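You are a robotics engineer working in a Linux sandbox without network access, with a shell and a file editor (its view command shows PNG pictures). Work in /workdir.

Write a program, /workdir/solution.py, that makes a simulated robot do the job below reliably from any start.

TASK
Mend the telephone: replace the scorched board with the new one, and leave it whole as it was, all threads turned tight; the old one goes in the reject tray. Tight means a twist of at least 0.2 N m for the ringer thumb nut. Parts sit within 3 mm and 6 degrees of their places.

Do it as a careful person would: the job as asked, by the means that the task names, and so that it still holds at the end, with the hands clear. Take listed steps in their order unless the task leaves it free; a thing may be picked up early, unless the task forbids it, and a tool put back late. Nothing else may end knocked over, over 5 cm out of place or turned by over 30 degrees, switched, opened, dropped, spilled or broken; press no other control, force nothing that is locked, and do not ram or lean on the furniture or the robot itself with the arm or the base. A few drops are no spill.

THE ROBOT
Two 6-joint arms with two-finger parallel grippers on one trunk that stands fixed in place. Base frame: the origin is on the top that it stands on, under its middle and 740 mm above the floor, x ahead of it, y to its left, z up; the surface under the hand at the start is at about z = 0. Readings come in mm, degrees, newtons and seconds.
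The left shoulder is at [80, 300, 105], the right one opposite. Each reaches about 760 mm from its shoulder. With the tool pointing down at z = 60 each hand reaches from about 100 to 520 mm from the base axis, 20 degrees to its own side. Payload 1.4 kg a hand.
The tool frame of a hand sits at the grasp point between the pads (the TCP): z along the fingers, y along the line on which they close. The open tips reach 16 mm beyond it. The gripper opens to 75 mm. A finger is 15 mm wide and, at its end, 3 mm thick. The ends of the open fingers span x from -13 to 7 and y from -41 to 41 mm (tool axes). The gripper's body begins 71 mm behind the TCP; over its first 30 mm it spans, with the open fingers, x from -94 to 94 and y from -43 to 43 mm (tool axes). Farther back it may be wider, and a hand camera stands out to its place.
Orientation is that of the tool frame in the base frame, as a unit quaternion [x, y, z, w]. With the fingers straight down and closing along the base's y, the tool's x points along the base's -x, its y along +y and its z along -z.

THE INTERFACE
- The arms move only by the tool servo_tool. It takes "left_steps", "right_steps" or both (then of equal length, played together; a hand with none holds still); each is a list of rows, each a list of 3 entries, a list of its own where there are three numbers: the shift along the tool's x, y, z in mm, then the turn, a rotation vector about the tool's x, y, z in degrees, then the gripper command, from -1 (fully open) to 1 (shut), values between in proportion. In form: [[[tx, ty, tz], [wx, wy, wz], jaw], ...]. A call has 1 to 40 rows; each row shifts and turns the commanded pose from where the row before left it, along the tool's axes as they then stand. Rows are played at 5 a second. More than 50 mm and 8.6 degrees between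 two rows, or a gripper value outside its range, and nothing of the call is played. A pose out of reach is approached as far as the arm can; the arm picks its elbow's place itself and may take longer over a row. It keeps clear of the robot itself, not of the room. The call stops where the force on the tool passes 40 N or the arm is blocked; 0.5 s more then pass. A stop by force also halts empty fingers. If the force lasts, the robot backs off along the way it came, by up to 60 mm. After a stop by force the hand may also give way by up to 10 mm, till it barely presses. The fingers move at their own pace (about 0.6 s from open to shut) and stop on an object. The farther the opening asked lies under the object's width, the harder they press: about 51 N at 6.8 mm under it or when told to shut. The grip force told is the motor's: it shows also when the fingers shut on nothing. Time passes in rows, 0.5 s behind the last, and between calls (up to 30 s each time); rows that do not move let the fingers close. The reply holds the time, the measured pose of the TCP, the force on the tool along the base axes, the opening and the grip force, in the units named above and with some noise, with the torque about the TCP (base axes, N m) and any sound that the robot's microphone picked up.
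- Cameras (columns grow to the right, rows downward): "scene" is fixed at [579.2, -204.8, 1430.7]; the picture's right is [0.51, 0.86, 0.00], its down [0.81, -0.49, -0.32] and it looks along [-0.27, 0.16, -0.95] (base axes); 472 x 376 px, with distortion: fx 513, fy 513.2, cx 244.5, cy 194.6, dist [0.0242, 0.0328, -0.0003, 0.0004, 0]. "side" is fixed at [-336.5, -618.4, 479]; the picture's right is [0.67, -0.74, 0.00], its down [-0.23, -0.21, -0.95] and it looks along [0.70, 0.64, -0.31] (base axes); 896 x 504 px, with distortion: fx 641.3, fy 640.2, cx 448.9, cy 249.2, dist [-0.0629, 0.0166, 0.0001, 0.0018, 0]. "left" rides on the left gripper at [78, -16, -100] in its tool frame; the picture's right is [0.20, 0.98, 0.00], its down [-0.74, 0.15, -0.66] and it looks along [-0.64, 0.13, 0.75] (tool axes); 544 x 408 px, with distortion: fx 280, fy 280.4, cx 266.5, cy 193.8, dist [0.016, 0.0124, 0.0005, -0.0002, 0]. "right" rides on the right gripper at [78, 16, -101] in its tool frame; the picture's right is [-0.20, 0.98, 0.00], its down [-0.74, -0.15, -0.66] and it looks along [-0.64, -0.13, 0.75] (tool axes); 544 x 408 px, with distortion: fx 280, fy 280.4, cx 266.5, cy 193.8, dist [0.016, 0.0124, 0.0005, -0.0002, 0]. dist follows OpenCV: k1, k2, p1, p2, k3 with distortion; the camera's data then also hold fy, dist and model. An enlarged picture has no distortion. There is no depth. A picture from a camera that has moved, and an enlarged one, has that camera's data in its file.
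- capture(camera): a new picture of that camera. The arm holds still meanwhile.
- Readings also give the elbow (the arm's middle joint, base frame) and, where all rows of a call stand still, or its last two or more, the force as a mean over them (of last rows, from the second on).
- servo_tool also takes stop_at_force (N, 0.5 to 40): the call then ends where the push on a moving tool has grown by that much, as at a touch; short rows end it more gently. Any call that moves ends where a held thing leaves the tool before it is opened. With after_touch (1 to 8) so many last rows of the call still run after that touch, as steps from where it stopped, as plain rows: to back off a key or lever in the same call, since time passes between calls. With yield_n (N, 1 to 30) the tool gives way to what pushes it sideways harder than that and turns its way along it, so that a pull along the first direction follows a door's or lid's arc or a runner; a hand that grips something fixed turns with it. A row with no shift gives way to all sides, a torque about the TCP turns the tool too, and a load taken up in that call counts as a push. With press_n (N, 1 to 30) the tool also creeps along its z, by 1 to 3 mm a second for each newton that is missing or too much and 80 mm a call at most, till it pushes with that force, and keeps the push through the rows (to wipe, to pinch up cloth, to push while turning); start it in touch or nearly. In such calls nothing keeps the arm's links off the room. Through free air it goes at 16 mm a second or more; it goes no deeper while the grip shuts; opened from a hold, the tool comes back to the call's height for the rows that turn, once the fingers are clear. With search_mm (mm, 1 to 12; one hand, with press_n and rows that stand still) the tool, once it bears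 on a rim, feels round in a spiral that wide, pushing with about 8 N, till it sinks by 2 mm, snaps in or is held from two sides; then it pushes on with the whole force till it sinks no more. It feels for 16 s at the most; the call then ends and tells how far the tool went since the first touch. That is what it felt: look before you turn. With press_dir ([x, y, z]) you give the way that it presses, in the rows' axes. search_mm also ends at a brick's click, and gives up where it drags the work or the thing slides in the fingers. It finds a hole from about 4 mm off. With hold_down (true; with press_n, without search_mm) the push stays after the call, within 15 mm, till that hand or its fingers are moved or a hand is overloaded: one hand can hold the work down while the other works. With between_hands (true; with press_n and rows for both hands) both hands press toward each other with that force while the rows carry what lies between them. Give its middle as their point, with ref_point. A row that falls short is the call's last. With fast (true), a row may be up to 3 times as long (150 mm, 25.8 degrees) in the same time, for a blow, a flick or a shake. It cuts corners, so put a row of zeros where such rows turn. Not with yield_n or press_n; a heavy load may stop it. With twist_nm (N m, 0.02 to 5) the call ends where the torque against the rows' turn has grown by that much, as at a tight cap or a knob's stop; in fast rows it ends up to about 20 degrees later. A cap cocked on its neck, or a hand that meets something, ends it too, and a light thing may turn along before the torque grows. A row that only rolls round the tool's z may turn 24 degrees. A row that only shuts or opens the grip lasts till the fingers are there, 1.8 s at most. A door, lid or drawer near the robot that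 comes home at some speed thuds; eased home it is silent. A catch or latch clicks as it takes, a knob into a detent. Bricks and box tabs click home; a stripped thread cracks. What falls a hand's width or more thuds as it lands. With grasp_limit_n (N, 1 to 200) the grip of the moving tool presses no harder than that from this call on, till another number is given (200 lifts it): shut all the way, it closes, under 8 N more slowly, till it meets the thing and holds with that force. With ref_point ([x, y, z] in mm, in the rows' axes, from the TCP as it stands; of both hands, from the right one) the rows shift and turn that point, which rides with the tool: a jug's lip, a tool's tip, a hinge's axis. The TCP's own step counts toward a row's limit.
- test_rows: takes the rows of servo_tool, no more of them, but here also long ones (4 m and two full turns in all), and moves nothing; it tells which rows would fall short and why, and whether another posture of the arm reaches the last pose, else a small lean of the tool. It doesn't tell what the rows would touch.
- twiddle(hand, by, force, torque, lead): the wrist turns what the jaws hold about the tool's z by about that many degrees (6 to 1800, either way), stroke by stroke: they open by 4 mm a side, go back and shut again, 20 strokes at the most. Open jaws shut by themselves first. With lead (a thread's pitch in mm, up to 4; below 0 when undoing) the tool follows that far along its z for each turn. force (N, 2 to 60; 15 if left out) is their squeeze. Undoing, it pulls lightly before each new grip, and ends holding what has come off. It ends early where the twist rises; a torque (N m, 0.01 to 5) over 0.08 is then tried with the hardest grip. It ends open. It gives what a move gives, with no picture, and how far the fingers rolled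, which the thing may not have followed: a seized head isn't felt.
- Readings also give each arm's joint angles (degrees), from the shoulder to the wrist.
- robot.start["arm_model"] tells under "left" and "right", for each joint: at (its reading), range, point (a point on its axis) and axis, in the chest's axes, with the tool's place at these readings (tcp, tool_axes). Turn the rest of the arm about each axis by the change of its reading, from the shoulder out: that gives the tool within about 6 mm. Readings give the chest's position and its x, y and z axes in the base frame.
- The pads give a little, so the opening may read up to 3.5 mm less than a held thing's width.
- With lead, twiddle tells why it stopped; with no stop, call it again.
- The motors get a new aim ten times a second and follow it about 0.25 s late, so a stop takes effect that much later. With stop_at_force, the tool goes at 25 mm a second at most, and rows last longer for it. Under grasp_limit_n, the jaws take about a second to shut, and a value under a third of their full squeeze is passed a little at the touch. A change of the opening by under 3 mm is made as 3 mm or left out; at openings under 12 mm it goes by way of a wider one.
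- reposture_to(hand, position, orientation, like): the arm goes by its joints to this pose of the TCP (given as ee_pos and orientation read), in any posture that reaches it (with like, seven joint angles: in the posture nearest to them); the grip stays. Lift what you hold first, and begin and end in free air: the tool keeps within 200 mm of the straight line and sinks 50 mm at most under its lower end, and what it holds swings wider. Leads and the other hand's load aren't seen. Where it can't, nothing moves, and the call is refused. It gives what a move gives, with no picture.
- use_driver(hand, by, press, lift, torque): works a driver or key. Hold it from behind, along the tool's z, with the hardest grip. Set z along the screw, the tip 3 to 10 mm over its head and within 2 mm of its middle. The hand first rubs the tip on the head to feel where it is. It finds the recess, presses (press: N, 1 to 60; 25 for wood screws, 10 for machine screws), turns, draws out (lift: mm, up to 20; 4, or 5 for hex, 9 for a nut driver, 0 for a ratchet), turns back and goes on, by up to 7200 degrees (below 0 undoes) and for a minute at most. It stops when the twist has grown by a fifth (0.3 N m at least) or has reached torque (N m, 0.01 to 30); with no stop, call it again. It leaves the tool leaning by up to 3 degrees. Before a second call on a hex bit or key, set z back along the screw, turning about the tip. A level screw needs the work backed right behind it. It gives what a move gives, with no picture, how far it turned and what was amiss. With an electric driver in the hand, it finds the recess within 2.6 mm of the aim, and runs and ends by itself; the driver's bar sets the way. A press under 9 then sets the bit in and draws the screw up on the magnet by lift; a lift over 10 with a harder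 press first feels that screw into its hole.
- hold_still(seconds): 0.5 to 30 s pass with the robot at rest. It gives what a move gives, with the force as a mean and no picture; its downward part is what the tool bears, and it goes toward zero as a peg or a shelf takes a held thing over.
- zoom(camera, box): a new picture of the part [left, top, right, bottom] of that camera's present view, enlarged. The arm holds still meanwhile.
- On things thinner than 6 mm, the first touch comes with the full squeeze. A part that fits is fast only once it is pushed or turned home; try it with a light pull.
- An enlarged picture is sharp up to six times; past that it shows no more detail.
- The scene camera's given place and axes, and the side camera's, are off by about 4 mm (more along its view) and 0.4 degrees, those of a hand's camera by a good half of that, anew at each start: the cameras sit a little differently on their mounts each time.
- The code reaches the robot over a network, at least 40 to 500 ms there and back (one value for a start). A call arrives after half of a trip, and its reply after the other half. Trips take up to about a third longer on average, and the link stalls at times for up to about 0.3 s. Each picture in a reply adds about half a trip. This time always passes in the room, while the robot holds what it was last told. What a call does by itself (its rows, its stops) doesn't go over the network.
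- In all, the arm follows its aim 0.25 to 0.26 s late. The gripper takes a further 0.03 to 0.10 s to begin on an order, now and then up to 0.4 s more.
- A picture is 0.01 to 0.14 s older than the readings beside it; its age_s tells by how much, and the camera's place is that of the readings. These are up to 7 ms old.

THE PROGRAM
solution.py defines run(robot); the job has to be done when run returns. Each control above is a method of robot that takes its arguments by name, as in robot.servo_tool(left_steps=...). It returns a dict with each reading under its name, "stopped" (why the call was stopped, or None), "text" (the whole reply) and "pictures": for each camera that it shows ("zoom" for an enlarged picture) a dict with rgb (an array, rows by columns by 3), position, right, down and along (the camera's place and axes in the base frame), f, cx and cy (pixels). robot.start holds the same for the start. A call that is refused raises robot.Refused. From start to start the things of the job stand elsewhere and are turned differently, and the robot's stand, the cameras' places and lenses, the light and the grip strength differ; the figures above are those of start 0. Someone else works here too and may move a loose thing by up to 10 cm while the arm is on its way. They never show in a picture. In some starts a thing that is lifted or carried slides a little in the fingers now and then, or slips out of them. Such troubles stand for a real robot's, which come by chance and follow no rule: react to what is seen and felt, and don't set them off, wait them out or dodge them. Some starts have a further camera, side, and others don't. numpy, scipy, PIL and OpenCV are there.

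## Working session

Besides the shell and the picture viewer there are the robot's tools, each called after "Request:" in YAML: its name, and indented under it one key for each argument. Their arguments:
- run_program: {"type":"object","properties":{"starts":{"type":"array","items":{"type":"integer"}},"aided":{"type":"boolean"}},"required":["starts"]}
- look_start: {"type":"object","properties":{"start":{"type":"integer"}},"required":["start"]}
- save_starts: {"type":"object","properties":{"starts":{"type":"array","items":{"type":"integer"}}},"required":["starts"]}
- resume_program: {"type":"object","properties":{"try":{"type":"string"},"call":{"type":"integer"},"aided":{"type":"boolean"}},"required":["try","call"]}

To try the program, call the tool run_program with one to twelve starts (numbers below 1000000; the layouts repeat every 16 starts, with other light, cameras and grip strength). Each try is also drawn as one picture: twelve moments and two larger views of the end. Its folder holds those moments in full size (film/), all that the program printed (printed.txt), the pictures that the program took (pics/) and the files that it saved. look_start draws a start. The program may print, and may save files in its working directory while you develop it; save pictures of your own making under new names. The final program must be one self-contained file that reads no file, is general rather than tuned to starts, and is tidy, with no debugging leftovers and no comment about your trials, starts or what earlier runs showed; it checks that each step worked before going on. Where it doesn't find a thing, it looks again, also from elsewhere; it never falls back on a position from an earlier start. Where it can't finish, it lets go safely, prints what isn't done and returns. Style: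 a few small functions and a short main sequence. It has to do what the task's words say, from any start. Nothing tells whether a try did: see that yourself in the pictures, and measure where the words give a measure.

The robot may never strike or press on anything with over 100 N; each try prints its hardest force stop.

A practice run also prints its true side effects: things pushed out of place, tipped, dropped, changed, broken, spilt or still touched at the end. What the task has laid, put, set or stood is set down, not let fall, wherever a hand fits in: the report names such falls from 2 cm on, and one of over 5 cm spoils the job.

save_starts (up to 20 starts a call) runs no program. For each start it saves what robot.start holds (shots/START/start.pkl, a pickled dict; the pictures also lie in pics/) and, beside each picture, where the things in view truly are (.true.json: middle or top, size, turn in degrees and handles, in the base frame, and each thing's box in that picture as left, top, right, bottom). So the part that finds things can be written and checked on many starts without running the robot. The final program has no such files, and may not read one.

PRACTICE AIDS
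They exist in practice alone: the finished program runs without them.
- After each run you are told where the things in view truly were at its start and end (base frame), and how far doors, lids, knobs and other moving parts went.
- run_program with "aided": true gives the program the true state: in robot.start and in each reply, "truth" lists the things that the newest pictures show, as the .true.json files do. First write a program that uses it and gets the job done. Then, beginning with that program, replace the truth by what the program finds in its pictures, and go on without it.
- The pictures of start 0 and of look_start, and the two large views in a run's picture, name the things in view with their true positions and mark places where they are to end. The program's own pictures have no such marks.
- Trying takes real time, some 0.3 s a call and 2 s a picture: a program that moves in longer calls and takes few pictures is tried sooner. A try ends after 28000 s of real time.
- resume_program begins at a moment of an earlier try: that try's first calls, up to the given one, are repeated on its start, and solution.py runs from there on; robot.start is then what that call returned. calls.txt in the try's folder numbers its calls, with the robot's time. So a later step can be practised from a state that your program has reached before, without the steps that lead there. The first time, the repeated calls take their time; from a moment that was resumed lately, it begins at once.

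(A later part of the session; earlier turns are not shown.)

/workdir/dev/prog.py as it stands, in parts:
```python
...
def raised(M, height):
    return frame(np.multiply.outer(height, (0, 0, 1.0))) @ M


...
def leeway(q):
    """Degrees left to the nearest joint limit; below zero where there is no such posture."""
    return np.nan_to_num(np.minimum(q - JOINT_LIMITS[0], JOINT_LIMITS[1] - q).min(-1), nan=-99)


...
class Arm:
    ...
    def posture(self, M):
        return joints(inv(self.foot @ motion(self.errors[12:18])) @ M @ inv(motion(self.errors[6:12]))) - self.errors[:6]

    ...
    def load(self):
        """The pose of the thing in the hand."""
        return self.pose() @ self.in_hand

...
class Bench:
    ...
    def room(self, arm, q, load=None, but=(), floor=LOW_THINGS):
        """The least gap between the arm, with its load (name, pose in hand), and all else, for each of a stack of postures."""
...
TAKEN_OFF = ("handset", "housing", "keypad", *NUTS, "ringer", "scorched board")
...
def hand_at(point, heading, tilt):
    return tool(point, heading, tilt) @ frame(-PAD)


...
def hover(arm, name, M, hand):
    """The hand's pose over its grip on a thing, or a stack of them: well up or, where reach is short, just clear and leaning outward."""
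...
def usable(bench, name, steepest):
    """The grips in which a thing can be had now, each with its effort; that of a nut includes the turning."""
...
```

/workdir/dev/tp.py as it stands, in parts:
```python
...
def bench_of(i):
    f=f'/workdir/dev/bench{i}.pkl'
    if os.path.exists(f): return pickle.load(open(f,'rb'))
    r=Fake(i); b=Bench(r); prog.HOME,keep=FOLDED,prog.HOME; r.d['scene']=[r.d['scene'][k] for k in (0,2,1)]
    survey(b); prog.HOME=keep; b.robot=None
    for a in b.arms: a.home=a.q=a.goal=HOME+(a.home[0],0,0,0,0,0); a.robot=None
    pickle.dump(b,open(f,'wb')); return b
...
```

```bash
cd /workdir; sed -n 331,620p dev/p6_skills.py
```

```text
    for shift in hops(1.6, 7):
        offset = frame(aim + shift)
        approach(bench, arm, raised(offset, NEAR))
        base = line_up(bench, arm, raised(offset, NEAR))
        for height in (14.5, 11, 6):
            arm.settle(base @ raised(offset, height) @ inv(arm.in_hand), 0.7)
            if arm.load()[2, 3] > (base @ offset)[2, 3] + height + 2.5:
                break
        above = touch_down(arm, base @ offset)
        see_held(bench, arm, arm.view())
        up = misfit(name, arm.load(), base @ frame(SEATS[name]))[2]
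        if up < (6 if name in ("housing", "handset") else 4) or name == "housing" and "snap" in arm.heard:
            return above
        arm.mark = None
        lift(bench, arm)
    raise Trouble(f"the {name} doesn't go onto its seat")


def inspect(bench, arm, name):
    """How far a part that has been let go on the base is off its seat; the handset is looked at from where both its ends show."""
    if name == "handset":
        find_vantage(bench, arm, name, arm.pose(), alone=True)
    view = arm.view()
    base, M = look(bench, arm, "base", view), bench.poses[name]
    rest = {n: offset for n, offset in bench.pile(name).items() if n != name}
    base = fit(view, joined(rest), base, spread((2, 2, 0.3), (0.1, 0.1, 1)), around(bench, arm, rest), reaches=(4, 3))[0]
    M = best_fit(view, SHAPES[name], M, spread((4, 4, 1.5), (1, 1, 3)), around(bench, arm, [name]), M @ frame(hops(3, 7)))[0]
    bench.poses[name] = bench.poses["base"] @ inv(base) @ M
    return misfit(name, bench.poses[name], bench.seat(name))


def fetch(bench, name):
    """Get a thing into a hand and over its goal, putting it down on the way if no single grip will do."""
    for _ in range(3):
        if needs_regrip(bench, name):
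            put_aside(bench, name)
    move = choose_grip(bench, name, *goals_of(bench, name))
    if not move.grip:
        raise Trouble(f"the {name} is out of reach")
    pick(bench, name, move.grip)
    return move


def snap_on(bench, name):
    """Seat the housing and press it down till it is heard to snap; after that it can't be lifted off again."""
    if name in bench.seated:
        return
    arm = fetch(bench, name).grip.arm
    arm.heard = ""
    lower_onto_base(bench, arm, SEATS[name])
    for force in (8, 14, 20, 26, 32):
        if "snap" not in arm.heard:
            arm.press(force)
    arm.press(arm.push + 3)
    arm.press(arm.push / 2)
    if "snap" not in arm.heard:
        raise Trouble(f"the {name} doesn't snap home")
    release(bench, arm, SEATS[name][2])
    bench.shift("base", level(bench.poses[name], 0))
    bench.seated.add(name)
    withdraw(bench, arm, name)


def put_back(bench, name):
    """Seat a part. Nothing but the eye guides the handset, so the aim for it is corrected by where it comes to lie."""
    aim = np.array(SEATS[name], float)
    for _ in range(4):
        arm = fetch(bench, name).grip.arm
        above = lower_onto_base(bench, arm, aim)
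        if name == "handset":
            line_up(bench, arm, raised(frame(aim), above + 1.5))
        release(bench, arm, SEATS[name][2])
        bench.seated.add(name)
        withdraw(bench, arm, name)
        sideways, turn, up = inspect(bench, arm, name)
        if sideways < (2 if name == "handset" else 3) and turn < 4 and up < 3:
            bench.poses[name] = level(bench.poses[name], SEATS[name][2])
            return
        if name == "handset" and sideways < 8:
            aim[:2] -= 0.6 * change(bench.seat(name), bench.poses[name])[:2]
    raise Trouble(f"the {name} is off its seat")


# ---------------------------------------------------------------- the nuts

def nut_height(bench, arm, name):
    """Look at the telephone and at a nut on its stud. Gives how far the nut is above its seat."""
    view = arm.view()
    nut = look(bench, arm, name, view)
    M = fit(view, SHAPES[name], nut, spread((0.4, 0.4, 2), 0.3), around(bench, arm, [name]), reaches=(6, 3, 3))[0]
    bench.poses[name] = raised(bench.poses[name], M[2, 3] - nut[2, 3])
    return bench.poses[name][2, 3] - SEATS[name][2]


def round_nut(bench, name, sweep, last):
    """The postures that take the hand round a nut to this heading in the telephone's frame."""
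    middle = (sweep.low + sweep.high) / 2
    now = (yaw_of(inv(bench.poses[name]) @ sweep.arm.pose()) - middle) % 360 - 180 + middle
    path = sweep.arm.posture(bench.poses[name] @ spin(2, np.linspace(now, last, 20)) @ hand_at(NUT_HEAD, 0, sweep.tilt))
    if leeway(path).min() < 0:
        raise Trouble(f"the way round the {name} is out of reach")
    return path


def stroke(bench, name, sweep, last, **limits):
    """Turn the gripped nut, pressing on it so that the telephone stays put. Gives how far it went if the twist stopped it, else None."""
    arm, path, before = sweep.arm, round_nut(bench, name, sweep, last), sweep.arm.pose()
    arm.press(10)
    stopped = arm.play(paced(np.vstack([arm.goal, path]), 35), False, **limits)
    arm.relax()
    if stopped and "torque" not in stopped:
        raise Trouble(f"the turning of the {name} was stopped: {stopped}")
    return norm(change(before, arm.pose())[3:]) if stopped else None


def regrip(bench, name, sweep, heading):
    """Let go of a nut, go round it and grip it at this heading."""
    arm = sweep.arm
    arm.open_to(NUT_WIDE)
    arm.mark = None
    look(bench, arm, name)
    arm.follow(round_nut(bench, name, sweep, heading))
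    nut_height(bench, arm, name)
    arm.settle(bench.poses[name] @ hand_at(NUT_HEAD, heading, sweep.tilt), 1.3)
    shut_on(arm, name, NUT_WIDTH)


def take_hold(bench, name, grip, heading):
    reach_for(bench, name, grip._replace(hand=hand_at(NUT_HEAD, heading, grip.tilt)))
    shut_on(grip.arm, name, grip.width)


def unscrew(bench, name, grip):
    """Turn a nut till it comes off, and lift it."""
    arm, sweep = grip.arm, choose_sweep(bench, name, grip.arm, grip.tilt)
    take_hold(bench, name, grip, sweep.low)
    for done in np.arange(1, 80) * (sweep.high - sweep.low) / 360:
        stroke(bench, name, sweep, sweep.high)
        if done > 12:
            break
        if bench.poses[name][2, 3] - SEATS[name][2] > 5 or done > 6.4:
            gripped = arm.pose()
            arm.glide(raised(gripped, 9), 4, False)
            if arm.pose()[2, 3] - gripped[2, 3] > 6:
                take(bench, name, grip, arm.pose() @ inv(gripped) @ bench.poses[name])
                return lift(bench, arm)
            arm.glide(gripped, 4, False)
        regrip(bench, name, sweep, sweep.low)
    raise Trouble(f"the {name} doesn't come off")


def start_nut(bench, arm, yaw):
    """Lower the nut in the hand over its stud: it is on where it sinks below the height at which its rim rests on the stud."""
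    name = arm.held
    seat = frame(SEATS[name], yaw)
    approach(bench, arm, raised(seat, 14))
    base, rim = line_up(bench, arm, raised(seat, 12)), None
    for shift in [np.array([3.8, 0, 0]), *hops(1.6, 19)]:
        M = base @ seat @ frame(shift)
        arm.settle(raised(M, 12) @ inv(arm.in_hand), 0.6)
        height = touch_down(arm, raised(M, 7))
        if height < (rim or -9) - 1.6:
            return
        rim = max(rim or -9, height)
        arm.glide(raised(M, 12) @ inv(arm.in_hand), 8)
    raise Trouble(f"the {name} doesn't find its stud")


def screw_on(bench, name):
    """Start a nut on its stud, or take hold of it if it is there, and turn it till a new grip moves it no farther."""
    if name in bench.seated:
        grip = min(usable(bench, name, STEEP), key=lambda way: way[0])[1]
        arm, sweep = grip.arm, choose_sweep(bench, name, grip.arm, grip.tilt)
        take_hold(bench, name, grip, sweep.high)
    else:
        grip = fetch(bench, name).grip
        arm, sweep = grip.arm, choose_sweep(bench, name, grip.arm, grip.tilt)
        start_nut(bench, arm, sweep.high - yaw_of(inv(arm.in_hand)) - 180)
        arm.held, bench.poses[name] = None, raised(bench.seat(name), 6)
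        bench.seated.add(name)
    stopped_before = False
    for _ in range(int(10 * 360 / (sweep.high - sweep.low))):
        went = stroke(bench, name, sweep, sweep.low, twist_nm=0.3)
        if stopped_before and went is not None and went < 30:
            arm.open_to(grip.wide)
            if nut_height(bench, arm, name) > 1.5:
                break
            bench.poses[name] = bench.seat(name)
            return withdraw(bench, arm, name)
        stopped_before = went is not None
        regrip(bench, name, sweep, sweep.high)
    raise Trouble(f"the {name} doesn't go tight on its seat")


# ---------------------------------------------------------------- the job

def put_aside(bench, name):
    grip = way_aside(bench, name).grip
    if name in NUTS and name in bench.seated:
        unscrew(bench, name, grip)
    pick(bench, name, grip)
    goal = way_aside(bench, name).goal
    carry(bench, grip.arm, goal)
    set_down(bench, grip.arm, goal)


def bring_near(bench, name):
    plan_places(bench, name)
    if name in bench.places:
        put_aside(bench, name)


def reject(bench, name):
    _, grip, goal = fetch(bench, name)
    offset = inv(bench.poses["tray"]) @ goal
    look_past_load(bench, grip.arm, "tray", goal)
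    carry(bench, grip.arm, bench.poses["tray"] @ offset)
    set_down(bench, grip.arm, bench.poses["tray"] @ offset)


STEPS = [(bring_near, "new board"), *((put_aside, name) for name in TAKEN_OFF[:-1]), (reject, "scorched board"), (put_back, "new board"),
         (put_back, "ringer"), (screw_on, NUTS[0]), (screw_on, NUTS[1]), (put_back, "keypad"), (snap_on, "housing"), (put_back, "handset")]


def back_off(bench, arm):
    """Stop pushing, let go of anything but a load, and rise clear."""
    arm.relax()
    if arm.held and arm.opening < arm.grip.width - 8:
        bench.poses[arm.held] = level(arm.load(), 0)
        bench.strays.add(arm.held)
        arm.held = None
    if not arm.held and arm.jaws == 0:
        arm.open_to(min(arm.opening + 14, WIDEST))
    rising = arm.posture(raised(arm.pose(), np.arange(10, min(200 - arm.pose()[2, 3], 65), 10)))
    arm.mark, rising = None, rising[np.cumprod(leeway(rising) > 1) > 0]
    if len(rising):
        arm.follow(rising, 10)


def attempt(bench, step, name):
    """Do a step; after trouble get clear, find what has gone astray, and do it again."""
    for tries in range(6):
        try:
            for arm in bench.arms if tries else ():
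                back_off(bench, arm)
            for stray in sorted(bench.strays):
                find_again(bench, stray)
            return step(bench, name)
        except (Trouble, bench.robot.Refused) as trouble:
            bench.strays |= {trouble.name} if isinstance(trouble, Lost) else set()
            print(f"{name}: {trouble}")
    raise Trouble(f"gave up on the {name}")


def leave(bench):
    """Stand whatever is still in a hand on the table, and take the hands away."""
    for arm in bench.arms:
        try:
            if arm.held:
                attempt(bench, put_aside, arm.held)
            back_off(bench, arm)
            go_home(bench, arm)
        except (Trouble, bench.robot.Refused) as trouble:
            print(f"the {arm.side} hand isn't clear: {trouble}")


def run(robot):
    bench, left_to_do = Bench(robot), list(STEPS)
    try:
        survey(bench)
        for step, name in STEPS:
            attempt(bench, step, name)
            left_to_do.pop(0)
    except (Trouble, robot.Refused) as trouble:
        print(f"{trouble}; not done:", ", ".join(f"{step.__name__.replace('_', ' ')} ({name})" for step, name in left_to_do))
    if bench.headroom is not None:
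        leave(bench)
```

```bash
cd /workdir; cat dev/wrap.py dev/res.sh dev/ed.py dev/lg.sh dev/big.py dev/mont.py; ls runs | tail -30; ls runs/037_start16 runs/037_start22 runs/037_start27 | grep -v dbg
```

```text
"""dev wrapper: logging, drawings, state pickles, resume"""
import os,sys,time,pickle,json,traceback; os.environ['OMP_NUM_THREADS']='1'
sys.path.insert(0,'/workdir/dev')
from dv import *
from PIL import Image
class G: n=0; t=0; log=None; truth={}; k=0; bench=None; recs=[]; moves=[]; depth=0
def L(*a): print(f'{G.n:4d} {G.t:5.0f} '+' '*G.depth,*a,file=G.log,flush=True)
def r1(x): return np.round(np.asarray(x,float),1).tolist()
SKIP=('head pan','left_','right_','chest','time','stops so','stopped','truth')
class Proxy:
    def __init__(s,robot): s.robot=robot; s.start=robot.start; s.Refused=robot.Refused
    def __getattr__(s,name):
        f=getattr(s.robot,name)
        def call(**k):
            r=f(**k); G.n+=1; G.t=r.get('time',G.t); G.last=r
            if r.get('truth'): G.truth=truths(r['truth'])
            if name=='servo_tool':
                extra=[l for l in r['text'].split('\n') if l and not l.startswith(SKIP) and 'joints allow' not in l]
                if r['stopped'] or extra: L('  !',(r['stopped'] or '')[:150],[e[:150] for e in extra])
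            return r
        return call
def hook(name,after=None,show=True):
    f=getattr(prog,name)
    def g(*a,**k):
        if show: L(name,*[x for x in a if isinstance(x,(str,int,float))],*[f'{x.arm.side} tilt{x.tilt}' for x in a if isinstance(x,Grip)])
        G.depth+=1
        try: r=f(*a,**k)
        finally: G.depth-=1
        if after: after(r,*a,**k)
        return r
    setattr(prog,name,g)
def save(view,items,tag,rec):
    G.k+=1; name=f'v{G.n:04d}_{tag.replace(" ","")}'
    Image.fromarray(draw(view,items,1.5)).save('dbg/'+name+'.jpg',quality=85)
    pickle.dump((cv2.imencode('.png',view.rgb)[1],np.packbits(view.clear),view.pose,view.f,view.centre,rec),open('dbg/'+name+'.pkl','wb'))
def vs_truth(name,M):
    T=G.truth.get('nut' if name in NUTS else name)
    if not T: return ''
    N,tilt=min(T,key=lambda t:norm(t[0][:3,3]-M[:3,3])); return f'T{r1(change(N,M)[[0,1,2,5]])} {tilt}'
def install():
    fit0,scan0=prog.fit,prog.support
    def fit_(*a,**k): r=fit0(*a,**k); G.fits.append(r[2]); return r
    def scan_(*a,**k):
        r=scan0(*a,**k)
        if a[2][1] is not None: G.scans.append(r)
        return r
    G.fits,G.scans=[],[]; prog.fit,prog.support=fit_,scan_
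    look0=prog.look
    def look(bench,arm,name,view=None,*aa,**kk):
        view=view or arm.view(); root=bench.root(name); before=bench.footing(name); G.fits,G.scans=[],[]; P0=arm.pose(); V0=copy(view)
        rec=dict(root=root,poses=dict(bench.poses),pile=bench.pile(name),hand=P0,opening=arm.opening,held=arm.held,in_hand=arm.in_hand)
        try: M=look0(bench,arm,name,view,*aa,**kk)
        except Trouble:
            L('LOST',root,q(G.fits),q(G.scans)); save(view,[(joined(bench.pile(name)),before)]+prog.around(bench,arm,bench.pile(name)),'lost_'+root,rec); raise
        R=M@inv(bench.pile(name)[name]); back=P0@inv(arm.pose()); rec['found']=back@R
        L('look',root,[round(G.fits[-1],2)],r1(G.scans),'moved',r1(change(before,R)),'arm',r1(change(P0,arm.pose())[:3]),vs_truth(root,R@bench.pile(name)[root]))
        save(V0,[(s,back@N) for s,N in [(joined(bench.pile(name)),R),arm.fingers()]+([(SHAPES[arm.held],arm.load())] if arm.held else [])],root,rec)
        return M
    prog.look=look
    held0=prog.see_held
    def see_held(bench,arm,view):
        G.fits=[]; before=arm.in_hand; rec=dict(held=arm.held,in_hand=before,hand=arm.pose(),opening=arm.opening)
        try: held0(bench,arm,view)
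        finally:
            L('held',arm.held,q(G.fits),'slid',r1(change(inv(before),inv(arm.in_hand))),'o',arm.opening,vs_truth(arm.held,arm.load()) if arm.held else '')
            if arm.held: save(view,[(SHAPES[arm.held],arm.load()),arm.fingers()],'held_'+arm.held,rec)
    prog.see_held=see_held
    play0=Arm.play
    def play(arm,postures,free,**k):
        r=play0(arm,postures,free,**k); G.moves.append((G.n,arm.side,joints(inv(arm.foot)@arm.aim),arm.q,arm.force,arm.torque,arm.held,arm.push,free,r,arm.droop,arm.skew)); return r
    Arm.play=play
    settle0=Arm.settle
    def settle(arm,M,*a,**k):
        n=G.n; settle0(arm,M,*a,**k); L('settle',G.n-n,r1(change(M,arm.pose())))
    Arm.settle=settle
    open0=Arm.open_to
    def open_to(arm,w):
        P=arm.pose(); open0(arm,w); L('jaws',w,'->',arm.opening,r1(change(P,arm.pose())[:3]))
    Arm.open_to=open_to
    press0=Arm.press
    def press(arm,f):
        P=arm.pose(); press0(arm,f)
        if f: L('press',f,r1(arm.pose()[:3,3]-P[:3,3]),'F',arm.force)
    Arm.press=press
    ff0=Arm.find_fingers
    def ff(arm):
        m=arm.mount; G.fits=[]; ff0(arm); L('fingers',arm.side,q(G.fits),r1(change(m,arm.mount)))
    Arm.find_fingers=ff
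    for n in ('reach_for','lift','set_down','carry','lower_onto_base','plan_places','unscrew','start_nut','withdraw','line_up','back_off','find_again','approach','inspect','leave','take_hold','train'): hook(n)
    prog.print=lambda *a:(L('PRINT',*a),print(*a))
    hook('identify',lambda r,b,a,view,pile,near:(L('identify',round(r[0],2),r1([*r[1][:3,3],yaw_of(r[1]),lean_of(r[1])])),save(view,[(joined(pile),r[1])],'ident',dict(pile=pile,near=near,found=r[1]))),False)
    hook('sight',lambda r,*a,**k:G.sights.append(r),False); G.sights=[]
    hook('find_vantage',lambda r,*a,**k:(L('sights',len(G.sights),r1(np.percentile(G.sights,[50,100])),round(sight(a[0],a[1],a[1].q,a[2],k.get('alone',False)))),G.sights.clear()),False)
    for n in ('touch_down','misfit','nut_height'): hook(n,lambda r,*a,n=n,**k:L(n,r1(r)),False)
    hook('stroke',lambda r,bench,name,sw,last,**k:L('stroke to',last,'at',round(yaw_of(inv(bench.poses['base'])@sw.arm.pose())+180),'F',*G.moves[-2][4:6],'off',r1(put(inv(bench.poses[name])@sw.arm.pose(),PAD))),False)
    hook('survey',lambda r,b:L({n:r1([*M[:2,3],yaw_of(M)]) for n,M in b.poses.items() if n not in SEATS or n=='new board'},b.walls))
    bo=prog.back_off
    def back_off(bench,arm):
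        if arm is bench.arms[0] and getattr(G,'step',None) is not None and G.depth==0: dump(bench,f'stateT{G.n}.pkl',G.step)
        return bo(bench,arm)
    prog.back_off=back_off
    att=prog.attempt
    def attempt(bench,step,name):
        if G.depth: return att(bench,step,name)
        k=[i for i,s in enumerate(prog.STEPS) if s[1]==name and s[0].__name__==step.__name__][0]
        G.step=k; dump(bench,f'state{k}.pkl',k); L('==== STEP',k,step.__name__,name,'real',round(time.time()-G.t0),'cpu',round(time.process_time()))
        if k>=G.stop: raise SystemExit
        return att(bench,step,name)
    prog.attempt=attempt
def dump(bench,f,k):
    r=bench.robot; bench.robot=None
    for a in bench.arms: a.robot=None
    pickle.dump((bench,k,G.n),open(f,'wb')); bench.robot=r
    for a in bench.arms: a.robot=r
def q(v): return ([round(max(v),2),len(v)] if len(v)>4 else np.round(v,2).tolist())
def run(robot,resume=None,stop=99):
    os.makedirs('dbg',exist_ok=True); G.log=open('log.txt','w'); G.t0=time.time(); G.stop=stop; install(); p=Proxy(robot)
    if resume:
        bench,k,G.n=pickle.load(open(resume,'rb')); bench.robot=p
        for a in bench.arms: a.robot=p
        if 'stateT' in resume:
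            for a in bench.arms: prog.back_off(bench,a)
        prog.Bench=lambda r:bench; prog.survey=lambda b:setattr(prog,'Bench',Bench); keep=prog.attempt
        def attempt(b,step,name):
            if G.depth or [i for i,s in enumerate(prog.STEPS) if s[1]==name and s[0].__name__==step.__name__][0]>=k: keep(b,step,name)
        prog.attempt=attempt
    try: prog.run(p); L('DONE')
    except SystemExit: L('STOPPED')
    except Exception: L('EXC',"".join(l for l in traceback.format_exc().splitlines(True) if "prog.py" in l or not l.startswith(" "))[-700:])
    finally: pickle.dump(G.moves,open('moves.pkl','wb')); L('real',round(time.time()-G.t0),'cpu',round(time.process_time()),'MB',__import__('resource').getrusage(0).ru_maxrss//1000)
#!/bin/sh
# res.sh run step stop
R="'/workdir/runs/$1/state$2.pkl',"
cat > /workdir/solution.py <<F
import sys; sys.path.insert(0,'/workdir/dev')
import wrap
def run(robot): wrap.run(robot, ${1:+"$R"} stop=${3:-99})
F
cd /workdir/dev; sh build.sh
[ -n "$1" ] && grep "STEP $2 " /workdir/runs/$1/log.txt
true
"""tiny editing helpers"""
import glob,re
def _find(t):
    fs=[f for f in sorted(glob.glob('/workdir/dev/p[0-9]_*.py')) if t in open(f).read()]
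    assert len(fs)==1 and open(fs[0]).read().count(t)==1,(t,fs)
    return fs[0]
def rep(a,b):
    f=_find(a); s=open(f).read(); open(f,'w').write(s.replace(a,b))
def redef(new,name=None):
    """replace a function or method (by name of the first def in new, or name)"""
    new=new.strip('\n'); ind=re.match(r' *',new).group() if new else ''
    name=name or re.search(r'def (\w+)',new).group(1)
    if name.startswith('.'): ind,name='    ',name[1:]
    head='\n'+ind+f'def {name}('; f=_find(head); s=open(f).read(); a=s.index(head)+1
    m=re.search(r'\n\n+(?= {0,%d}\S)'%len(ind),s[a:]); b=a+m.start() if m else len(s.rstrip('\n'))
    if not new: b=a+m.end() if m else len(s)
    open(f,'w').write(s[:a]+new+s[b:])
#!/bin/sh
# lg.sh run from to : brief log
awk -v a=${2:-0} -v b=${3:-99999} '$1+0>=a && $1+0<=b || $1+0==0' /workdir/runs/$1/log.txt | grep -v "head pan" | grep -v "${4:-jaws\|press\|settle}" | sed 's/, / /g; s/  */ /g; s/-0\.0/0/g; s/\b0\.0\b/0/g' | cut -c1-170
import sys,re,glob,numpy as np
for f in sorted(glob.glob(f'/workdir/runs/{sys.argv[1]}_start*/log.txt'),key=lambda f:int(re.search(r'start(\d+)',f)[1])):
    s=re.search(r'start(\d+)',f)[1]; seen=set(); out=[]; L=open(f).readlines(); last=None
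    for l in L:
        m=re.search(r'(look|held) (.*?) \[.*(moved|slid) \[(.*?)\]',l)
        if m:
            x=np.array(eval(m[4])); first=(m[1],m[2]) not in seen; seen.add((m[1],m[2]))
            if m[1]=='look' and (np.linalg.norm(x[:3])>(25 if first else 9) or abs(x[3:]).max()>5 and 'nut' not in m[2]) or m[1]=='held' and (np.linalg.norm(x[:3])>2.8 or abs(x[3:]).max()>3): out.append(l)
        elif 'PRINT' in l or ('!' in l and 'torque' not in l and 'head pan' not in l and 'snap' not in l and 'pop' not in l) or 'EXC' in l:
            key=l.split(None,2)[2]
            if key!=last: out.append(l)
            last=key
    print('--',s,L[-1].strip(),[l for l in L if 'STEP' in l][-1].split()[4] if any('STEP' in l for l in L) else '')
    for l in out[:int(sys.argv[2]) if len(sys.argv)>2 else 12]: print(re.sub(r'\b-?0\.0\b','0',re.sub(' +',' ',l.strip().replace(', ',' ')))[:175])
import sys
from PIL import Image, ImageDraw
def mont(files,cols=3,out='/tmp/a.png',scale=1.0,label=True):
    ims=[Image.open(f).convert('RGB') if isinstance(f,str) else Image.fromarray(f) for f in files]
    ims=[im.resize((int(im.width*scale),int(im.height*scale)),Image.LANCZOS) for im in ims]
    w=max(i.width for i in ims);h=max(i.height for i in ims)
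    cols=min(cols,len(ims))
    W=Image.new('RGB',(w*cols,h*((len(ims)+cols-1)//cols)))
    for i,im in enumerate(ims):
        if label and isinstance(files[i],str): ImageDraw.Draw(im).text((3,3),files[i].split('/')[-1],fill=(255,255,0))
        W.paste(im,((i%cols)*w,(i//cols)*h))
    W.save(out)
if __name__=='__main__':
    mont(sys.argv[3:],int(sys.argv[1]),scale=float(sys.argv[2]))
032_start4
032_start5
032_start7
033_start0
034_start1
034_start10
034_start12
034_start13
034_start14
034_start2
034_start3
034_start4
034_start5
034_start6
034_start7
034_start9
035_start5
036_start5
037_start16
037_start17
037_start20
037_start21
037_start22
037_start23
037_start24
037_start26
037_start27
037_start29
037_start30
037_start31
runs/037_start16:
calls.txt
film
film.png
log.txt
moves.pkl
pics
printed.txt
solution.py
state0.pkl
state1.pkl
state2.pkl
state3.pkl
state4.pkl
state5.pkl
state6.pkl
stateT358.pkl
stateT366.pkl
stateT368.pkl
stateT370.pkl
stateT372.pkl

runs/037_start22:
calls.txt
film
film.png
log.txt
moves.pkl
pics
printed.txt
solution.py
state0.pkl
state1.pkl
state10.pkl
state11.pkl
state12.pkl
state13.pkl
state14.pkl
state2.pkl
state3.pkl
state4.pkl
state5.pkl
state6.pkl
state7.pkl
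state8.pkl
state9.pkl
stateT907.pkl
stateT937.pkl
stateT939.pkl
stateT941.pkl
stateT943.pkl

runs/037_start27:
calls.txt
film
film.png
log.txt
moves.pkl
pics
printed.txt
solution.py
state0.pkl
state1.pkl
state2.pkl
state3.pkl
stateT133.pkl
stateT141.pkl
stateT144.pkl
stateT146.pkl
stateT148.pkl
stateT42.pkl
```

```bash
cd /workdir; cat dev/tp.py dev/t46.py; sed -n 1,30p dev/t17.py; cat dev/dv.py; free -m; nproc
```

```text
import sys,os; sys.path.insert(0,'/workdir/dev')
from dv import *
from ts import Fake
def follow(a,path,*x,**k): a.q=a.goal=np.array(path[-1],float)
prog.Arm.follow=follow
def bench_of(i):
    f=f'/workdir/dev/bench{i}.pkl'
    if os.path.exists(f): return pickle.load(open(f,'rb'))
    r=Fake(i); b=Bench(r); prog.HOME,keep=FOLDED,prog.HOME; r.d['scene']=[r.d['scene'][k] for k in (0,2,1)]
    survey(b); prog.HOME=keep; b.robot=None
    for a in b.arms: a.home=a.q=a.goal=HOME+(a.home[0],0,0,0,0,0); a.robot=None
    pickle.dump(b,open(f,'wb')); return b
def pic(b):
    im=((b.headroom>0)[...,None]*np.array([90,110,140])).astype(np.uint8).repeat(3,0).repeat(3,1)
    px=lambda P:((P[:,1::-1]-GRID[0,0,1::-1])*.3+1).astype(np.int32)
    for n,M in b.poses.items():
        S=SHAPES[n]; c=(S.low+S.high)/2; cv2.polylines(im,[px(put(M,rect(*(S.high-S.low)[:2],0,*c[:2])))],True,(255,255,255) if n in b.seated else (255,255,0))
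    return np.ascontiguousarray(im[::-1,::-1][40:330])
def dry(i,seed=0):
    b=bench_of(i); b.chance=np.random.default_rng(seed); t=time.time(); txt=[]; im=None
    def do(name,c,g,goal):
        if g is None: raise Trouble('no grip for '+name)
        a=g.arm; a.jaws=g.wide; travel(b,a,a.posture(hover(a,name,b.poses[name],g.hand))); e=a.q[2]
        del b.poses[name]; b.seated.discard(name); a.held,a.in_hand,a.grip,a.jaws=name,inv(g.hand),g,g.width
        travel(b,a,a.posture(hover(a,name,goal,g.hand))); a.held=None; b.poses[name]=goal; txt.append(f'{name[:2]} {a.side[0]}{g.tilt}:{c:.0f}'+(f'e{min(e,a.q[2]):.0f}' if min(e,a.q[2])<36 else ''))
    try:
        for step,name in STEPS:
            if step is bring_near:
                plan_places(b,name)
                if name in b.places: txt.append('RELAY'); do(name,*way_aside(b,name))
            elif step is put_aside: do(name,*way_aside(b,name))
            else:
                if needs_regrip(b,name): txt.append('RELAY'); do(name,*way_aside(b,name))
                if step is reject: im=pic(b)
                do(name,*choose_grip(b,name,*goals_of(b,name)))
                if step is not reject: b.seated.add(name)
    except Trouble as e: txt.append(f'!!!! {name} {e}')
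    print(i,round(time.time()-t),' '.join(txt),flush=True); return pic(b) if im is None else im
if __name__=='__main__':
  mont([dry(int(i),int(os.environ.get('SEED',0))) for i in sys.argv[1:]],2,out=f'/tmp/p{sys.argv[1]}.png')
from dv import *
ims=[]
for r in sys.argv[1:]:
    b,k,n=pickle.load(open(f'../runs/{r}/state0.pkl','rb'))
    im=np.dstack([(b.headroom>0)*200]*3).astype(np.uint8)
    for nme,M in b.poses.items():
        if nme in('base','tray','pad','leaflet'): im[cells(nme,M,0)]=(255,80,80)
    ims.append(cv2.resize(im[::-1,::-1],None,fx=3,fy=3,interpolation=0))
    print(r,b.strays,b.walls)
    t=copy(b)
    for name in BULKY_FIRST:
        t.poses={n:M for n,M in b.poses.items() if n not in TAKEN_OFF[:TAKEN_OFF.index(name)]} if name in TAKEN_OFF else b.poses
        t.seated=b.seated&set(t.poses); m=choose_spot(t,name,0); print(name,round(m.cost,1),len(usable(t,name,48)),m.goal is not None and m.goal[:2,3].round(),end=' | ')
    print()
cv2.imwrite('/tmp/a.png',np.vstack(ims))
from dv import *
def loadview(f):
    png,clear,pose,f_,c,rec=pickle.load(open(f,'rb')); rgb=cv2.imdecode(png,1)
    v=View(dict(f=f_,cx=c[0],cy=c[1],rgb=rgb),pose); v.clear=np.unpackbits(clear)[:rgb.shape[0]*rgb.shape[1]].reshape(rgb.shape[:2]); return v,rec
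if __name__=='__main__':
  b,k,n=pickle.load(open('../runs/026_start0/state8.pkl','rb')); v,rec=loadview('../runs/026_start0/dbg/v0427_lost_base.pkl'); a=b.arms[0]
  def count(name,M,hand,root='base'):
    H=M@hand; v.pose=H@a.mount; pile=b.pile(root)
    return len(outline(v,joined(pile),b.poses[root],[(SHAPES[name],M),(Shape(finger_solids(28)),H)])[0])
  del b.poses['new board']
  for name in ('new board','ringer','left nut','keypad','housing','handset'):
    for pt,hd,w,_ in GRIPS[name][:4]:
      hand=hand_at(pt,hd,6); S=b.seat(name)
      print(name,hd,[count(name,raised(S,h),hand) for h in (0,16,58)],[[count(name,frame((r*np.cos(t),r*np.sin(t),58))@S,hand) for t in np.arange(8)*np.pi/4] for r in (70,140,200)])
    b.poses[name]=b.seat(name); b.seated.add(name)
"""dev helpers for prog"""
import sys,pickle,json,time,glob; sys.path.insert(0,'/workdir/dev')
import prog; from prog import *
from mont import mont
np.set_printoptions(precision=2, suppress=True, linewidth=170)
def draw(view,items,scale=2,mask=True):
    im=view.rgb.copy()
    if mask: im[view.clear==0]=im[view.clear==0]*0.6+np.array([0,50,50])
    im=cv2.resize(im,None,fx=scale,fy=scale,interpolation=cv2.INTER_CUBIC)
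    for k,(shape,M) in enumerate(items):
        P,D=outline(view,shape,M,[(s,N) for s,N in items if N is not M])
        if len(P):
          for u,v in (view.pixels(put(M,P))+.5)*scale-.5: cv2.circle(im,(int(round(u*16)),int(round(v*16))),9,[(255,0,255),(255,255,0),(0,255,255)][k%3],-1,cv2.LINE_AA,4)
    return im
NAMES={'telephone base':'base','telephone housing':'housing','telephone handset':'handset','telephone keypad':'keypad','bell ringer':'ringer','scorched board':'scorched board','new board':'new board','antistatic pad':'pad','reject tray':'tray','leaflet':'leaflet','ringer thumb nut':'nut'}
def truths(tr):
    out={}
    for t in tr:
        if 'centre' in t and t['name'] in NAMES:
            out.setdefault(NAMES[t['name']],[]).append((frame([*t['centre'][:2],t['foot_top_z'][0]],t['yaw']),t['tilt']))
    return out
def start(i):
    s=pickle.load(open(f'/workdir/shots/{i}/start.pkl','rb')); T={}
    for f in glob.glob(f'/workdir/shots/{i}/pics/*.true.json'):
        tr=json.load(open(f)); tr=tr['things'] if isinstance(tr,dict) else tr
        for k,v in truths(tr).items(): T.setdefault(k,[]).extend(m for m,_ in v)
    if 'base' not in T: T['base']=[level(T['housing'][0],0)]
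    return s,{k:min(v,key=lambda m:norm(m[:2,3]-T['base'][0][:2,3])) for k,v in T.items()}
               total        used        free      shared  buff/cache   available
Mem:            3984         393        3455          13         402        3590
Swap:              0           0           0
2
```

```bash
cd /workdir/dev; cat > t47.py <<'E'
from dv import *
import tp
def info(b,name):
    t=copy(b); t.poses={n:M for n,M in b.poses.items() if n not in TAKEN_OFF[:TAKEN_OFF.index(name)]}; t.seated=b.seated&set(t.poses)
    u=usable(t,name,30); 
    if not u: return f'{name[:3]} NONE'
    c,g=min(u,key=lambda w:w[0]); return f'{name[:3]} {len(u):2d} {c:4.1f}{g.arm.side[0]}{g.tilt:<3d}'
for i in list(range(16))+[17]:
    b=tp.bench_of(i) if i<16 else pickle.load(open('../runs/037_start17/state0.pkl','rb'))[0]
    print(f'{i:2d}',' | '.join(info(b,n) for n in TAKEN_OFF))
b=pickle.load(open('../runs/037_start17/state0.pkl','rb'))[0]
a=b.arms[1]
for tilt in range(-24,31,6):
  for hd in (90,270):
    H=hand_at((0,0,17),hd,tilt); M=b.poses['keypad']
    q=np.array([a.posture(raised(M,l)@H) for l in (0,18,42)]+[a.posture(hover(a,'keypad',M,H))])
    if leeway(q).min()>-5: print(tilt,hd,leeway(q).round(0),q[0].round(0),b.room(a,q,None,('keypad','pad',*b.seated),-99).round(0))
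E
python t47.py
```

```text
 0 han 10  1.5l18  | hou 10  1.3l18  | key 15  0.7l0   | lef 26  5.8l12  | rig 46  6.2l6   | rin 23  0.9l0   | sco 24  0.8l0  
 1 han 12  3.2r0   | hou 11  2.5r0   | key  1  2.3r0   | lef 36  5.7r12  | rig 23  5.7r12  | rin 26  0.7r0   | sco 18  0.6r0  
 2 han  6  1.0l12  | hou  7  1.0l12  | key 18  0.7l0   | lef 24  5.6l12  | rig 35  5.9l12  | rin 18  0.8l0   | sco 26  0.7l0  
 3 han  8  1.5l18  | hou 10  1.4l18  | key 17  0.8l0   | lef 35  5.8l12  | rig 42  7.1l12  | rin 23  1.0l0   | sco 26  0.9l0  
 4 han  9  3.9l12  | hou  9  3.1l12  | key  6  0.6l0   | lef 24  5.9l12  | rig 22  5.9l12  | rin 23  0.9l0   | sco 17  0.8l0  
 5 han  9  4.2l0   | hou 10  3.4l0   | key  6  0.6l0   | lef 23  5.9l12  | rig 24  5.9l12  | rin 24  0.9l0   | sco 18  0.8l0  
 6 han 11  2.7l30  | hou  9  2.6r18  | key  6  0.6r0   | lef 40  5.8r12  | rig 22  5.9r12  | rin 28  0.9r0   | sco 20  0.8r0  
 7 han  9  3.3l18  | hou  9  2.6l18  | key  6  0.6l0   | lef 21  5.9l12  | rig 24  5.8l12  | rin 22  0.9l0   | sco 16  0.7l0  
 8 han  6  1.1l12  | hou  7  1.0l12  | key 18  0.7l0   | lef 24  5.6l12  | rig 35  5.9l12  | rin 19  0.8l0   | sco 26  0.8l0  
 9 han  6  1.1l12  | hou  6  1.1l12  | key 18  0.8l0   | lef 23  5.7l12  | rig 28  6.0l12  | rin 12  0.8l0   | sco 32  0.8l0  
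10 han 10  2.7l30  | hou 10  2.3r30  | key 11  0.7r0   | lef 27  6.3r12  | rig 25  5.9r12  | rin 24  1.0r0   | sco 23  0.8r0  
11 han  7  1.7l24  | hou  7  1.2l18  | key  6  0.6l0   | lef 22  5.7l12  | rig 21  5.9l12  | rin 14  0.8l0   | sco 12  0.7l0  
12 han 11  3.4r0   | hou 11  2.6r0   | key  3  0.5r0   | lef 27  5.8r12  | rig 24  5.7r12  | rin 25  0.8r0   | sco 18  0.6r0  
13 han  4  1.6r18  | hou  5  1.6r18  | key 16  1.0l6   | lef 20 10.0r18  | rig 28  5.9r12  | rin 23  1.1r6   | sco 36  1.1r0  
14 han  5  1.5r18  | hou  6  1.4r18  | key 17  0.9r0   | lef 29  8.0r12  | rig 26  5.9r12  | rin 17  1.0r0   | sco 26  0.9r0  
15 han 10  1.2l18  | hou 11  1.3l12  | key  8  1.8l0   | lef 26  5.6l12  | rig 47  5.8l12  | rin 22  0.7l0   | sco 28  0.6l0  
17 han 12  3.2r0   | hou 11  2.5r0   | key NONE | lef 36  5.7r12  | rig 23  5.7r12  | rin 26  0.7r0   | sco 18  0.6r0  
-24 90 [13.  9.  4.  6.] [ 29.  16. 113.  75.  -1.  -2.] [55. 55. 55. 47.]
-18 90 [18. 14.  8.  8.] [ 29.  11. 117.  70.  -1.  -2.] [41. 41. 41. 41.]
-12 90 [22. 18. 12.  8.] [ 29.   5. 121.  66.  -1.  -2.] [28. 28. 28. 28.]
-6 90 [26. 22. 16. 12.] [ 29.  -1. 126.  62.  -0.  -3.] [15. 15. 15. 15.]
0 90 [30. 26. 20. 16.] [ 29.  -8. 130.  58.   0.  -3.] [4. 4. 4. 4.]
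6 90 [34. 30. 24. 20.] [ 29. -14. 134.  54.   0.  -3.] [-6. -6. -6. -6.]
12 90 [31. 33. 28. 24.] [ 28. -21. 139.  50.   1.  -3.] [-15. -15. -15. -15.]
18 90 [27. 31. 31. 28.] [ 28. -28. 143.  47.   1.  -4.] [-23. -23. -23. -23.]
24 90 [22. 26. 32. 31.] [ 27. -35. 148.  43.   2.  -4.] [-30. -30. -30. -30.]
30 90 [18. 22. 28. 28.] [ 27. -42. 152.  40.   2.  -4.] [-36. -36. -36. -36.]
```

```bash
cd /workdir; sh dev/lg.sh 037_start22 885 945 | cut -c1-200; tail -5 runs/037_start22/printed.txt | cut -c1-600; grep -n "90[5-8]" runs/037_start22/calls.txt | cut -c1-250 | tail -5; sh dev/lg.sh 037_start16 350 362;  sh dev/lg.sh 037_start27 124 137
```

```text
 0 0 survey
 886 1712 ! ['heard: snap']
 890 1718 withdraw housing
 892 1722 ==== STEP 14 put_back handset real 2606 cpu 157
 892 1722 reach_for handset left tilt30
 892 1722 train handset
 894 1729 sights 112 [23.2 41.6] 40
 895 1729 look handset [0.42] [2.8 3.0] moved [-0.6 1.3 -0.1 0 0 -0.2] arm [0.4 0.2 0] T[0.9 6.1 -0.1 -0.3] 0
 897 1732 look handset [0.38] [2.6 2.8] moved [-0.2 -1.4 0 0 0 -0.2] arm [0.3 0.6 -0.2] T[0.7 4.7 0 -0.5] 0
 899 1735 look handset [0.38] [2.6 2.8] moved [-0.1 0.2 0.2 0 0 0] arm [0.2 0.1 0.2] T[0.6 4.9 0.2 -0.5] 0
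 902 1739 look handset [0.43] [2.6 2.6] moved [0.4 -0.5 0.1 0 0 -0.2] arm [0.1 0 0.1] T[1.3 5.4 0.1 -0.6] 0
 902 1739 lift
 906 1744 held handset [0.43 0.43] slid [0 0 -0.4 0.2 0.7 -0.3] o 33.7 T[2.4 5.5 0.5 -0.9] 0
 906 1744 lower_onto_base
 906 1744 approach
 907 1749 ! stopped in row 6 (left hand): the held thing left the tool; the commanded pose is now the measured one []
 907 1749 PRINT handset: the left arm was stopped: stopped in row 6 (left hand): the held thing left the tool; the commanded pose is now the measured one
 907 1749 back_off
 910 1753 back_off
 911 1754 find_again handset
 915 1761 identify 0.6 [293.0 -51.0 14.4 79.2 16.8]
 917 1766 identify 1.11 [355.7 -70.1 34.8 -45.5 13.9]
 919 1769 identify 0.79 [498.5 -100.9 -7.7 103.5 17.1]
 921 1774 identify 0.63 [465.2 1.5 51.5 -110.4 2.3]
 925 1780 identify 0.95 [268.3 -113.6 0 51.0 0]
 927 1785 identify 1.19 [269.5 -97.6 70.9 49.6 10.1]
 929 1788 identify 0.71 [466.1 30.9 35.1 79.6 19.4]
 931 1792 identify 0.63 [473.4 22.8 38.4 71.7 6.8]
 935 1800 identify 0.9 [293.8 -72.0 3.6 79.8 5.6]
 937 1805 identify 1.33 [278.1 -115.4 34.5 50.4 12.0]
 937 1805 plan_places handset
 937 1805 PRINT handset: there is no room on the table
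 937 1805 back_off
 938 1811 back_off
 939 1812 plan_places handset
 939 1812 PRINT handset: there is no room on the table
 939 1812 back_off
 940 1817 back_off
 941 1818 plan_places handset
 941 1818 PRINT handset: there is no room on the table
 941 1818 back_off
 942 1823 back_off
 943 1825 plan_places handset
 943 1825 PRINT handset: there is no room on the table
 943 1825 back_off
 944 1830 back_off
 945 1831 plan_places handset
 945 1831 PRINT handset: there is no room on the table
 945 1831 PRINT gave up on the handset; not done: put back (handset)
 945 1831 leave
 945 1831 back_off
handset: there is no room on the table
handset: there is no room on the table
handset: there is no room on the table
handset: there is no room on the table
gave up on the handset; not done: put back (handset)
441:441 906.8 s servo_tool
905:905 1744.3 s servo_tool
906:906 1744.4 s capture
907:907 1748.6 s servo_tool
908:908 1749.8 s servo_tool
 0 0 survey
 351 777 look base [0.5] [8.5 8.5] moved [-0.1 0.5 0 0 0 0.1] arm [0 0 0] T[-0.2 9.8 0 -0.6] 0
 353 779 look base [0.42] [6.8 6.8] moved [-1.0 0.9 0 -0.1 -0.1 0.1] arm [-0.1 -0.2 0] T[-1.2 10.7 0 -0.5] 0
 357 785 look base [0.37] [5.4 5.5] moved [-0.5 -0.3 0.4 -0.1 -0.2 0.3] arm [0.1 0 0.2] T[-1.7 10.4 0.4 -0.2] 0
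 357 785 lift
 358 788 ! stopped in row 7 (left hand): the held thing left the tool; the commanded pose is now the measured one []
 358 788 PRINT ringer: the left arm was stopped: stopped in row 7 (left hand): the held thing left the tool; the commanded pose is now the measured one
 358 788 back_off
 361 793 back_off
 362 794 find_again ringer
 0 0 survey
 124 235 look base [0.59] [13.2 13.2] moved [-0.4 -0.2 0.2 -0.1 -0.1 0.1] arm [0 0.1 0.2] T[2.6 3.8 0.2 -0.3] 0
 126 238 look base [0.59] [13.2 13.2] moved [-0.8 0.8 0.1 -0.1 -0.1 0.1] arm [-0.1 -0.2 0] T[1.8 4.7 0.1 -0.2] 0
 129 243 look base [0.55] [11.8 11.9] moved [0.4 -0.4 -0.1 0 0.2 0.1] arm [0 0 0] T[2.2 4.3 -0.1 -0.1] 0
 129 243 lift
 132 247 held keypad [0.6 0.6] slid [0.3 0 -0.3 0 0.2 -0.1] o 55.5 T[1.5 4.1 0.8 -0.2] 0
 132 247 carry
 133 249 ! stopped in row 4 (left hand): the held thing left the tool; the commanded pose is now the measured one []
 133 249 PRINT keypad: the left arm was stopped: stopped in row 4 (left hand): the held thing left the tool; the commanded pose is now the measured one
 133 249 back_off
 136 254 back_off
 137 255 find_again keypad
```

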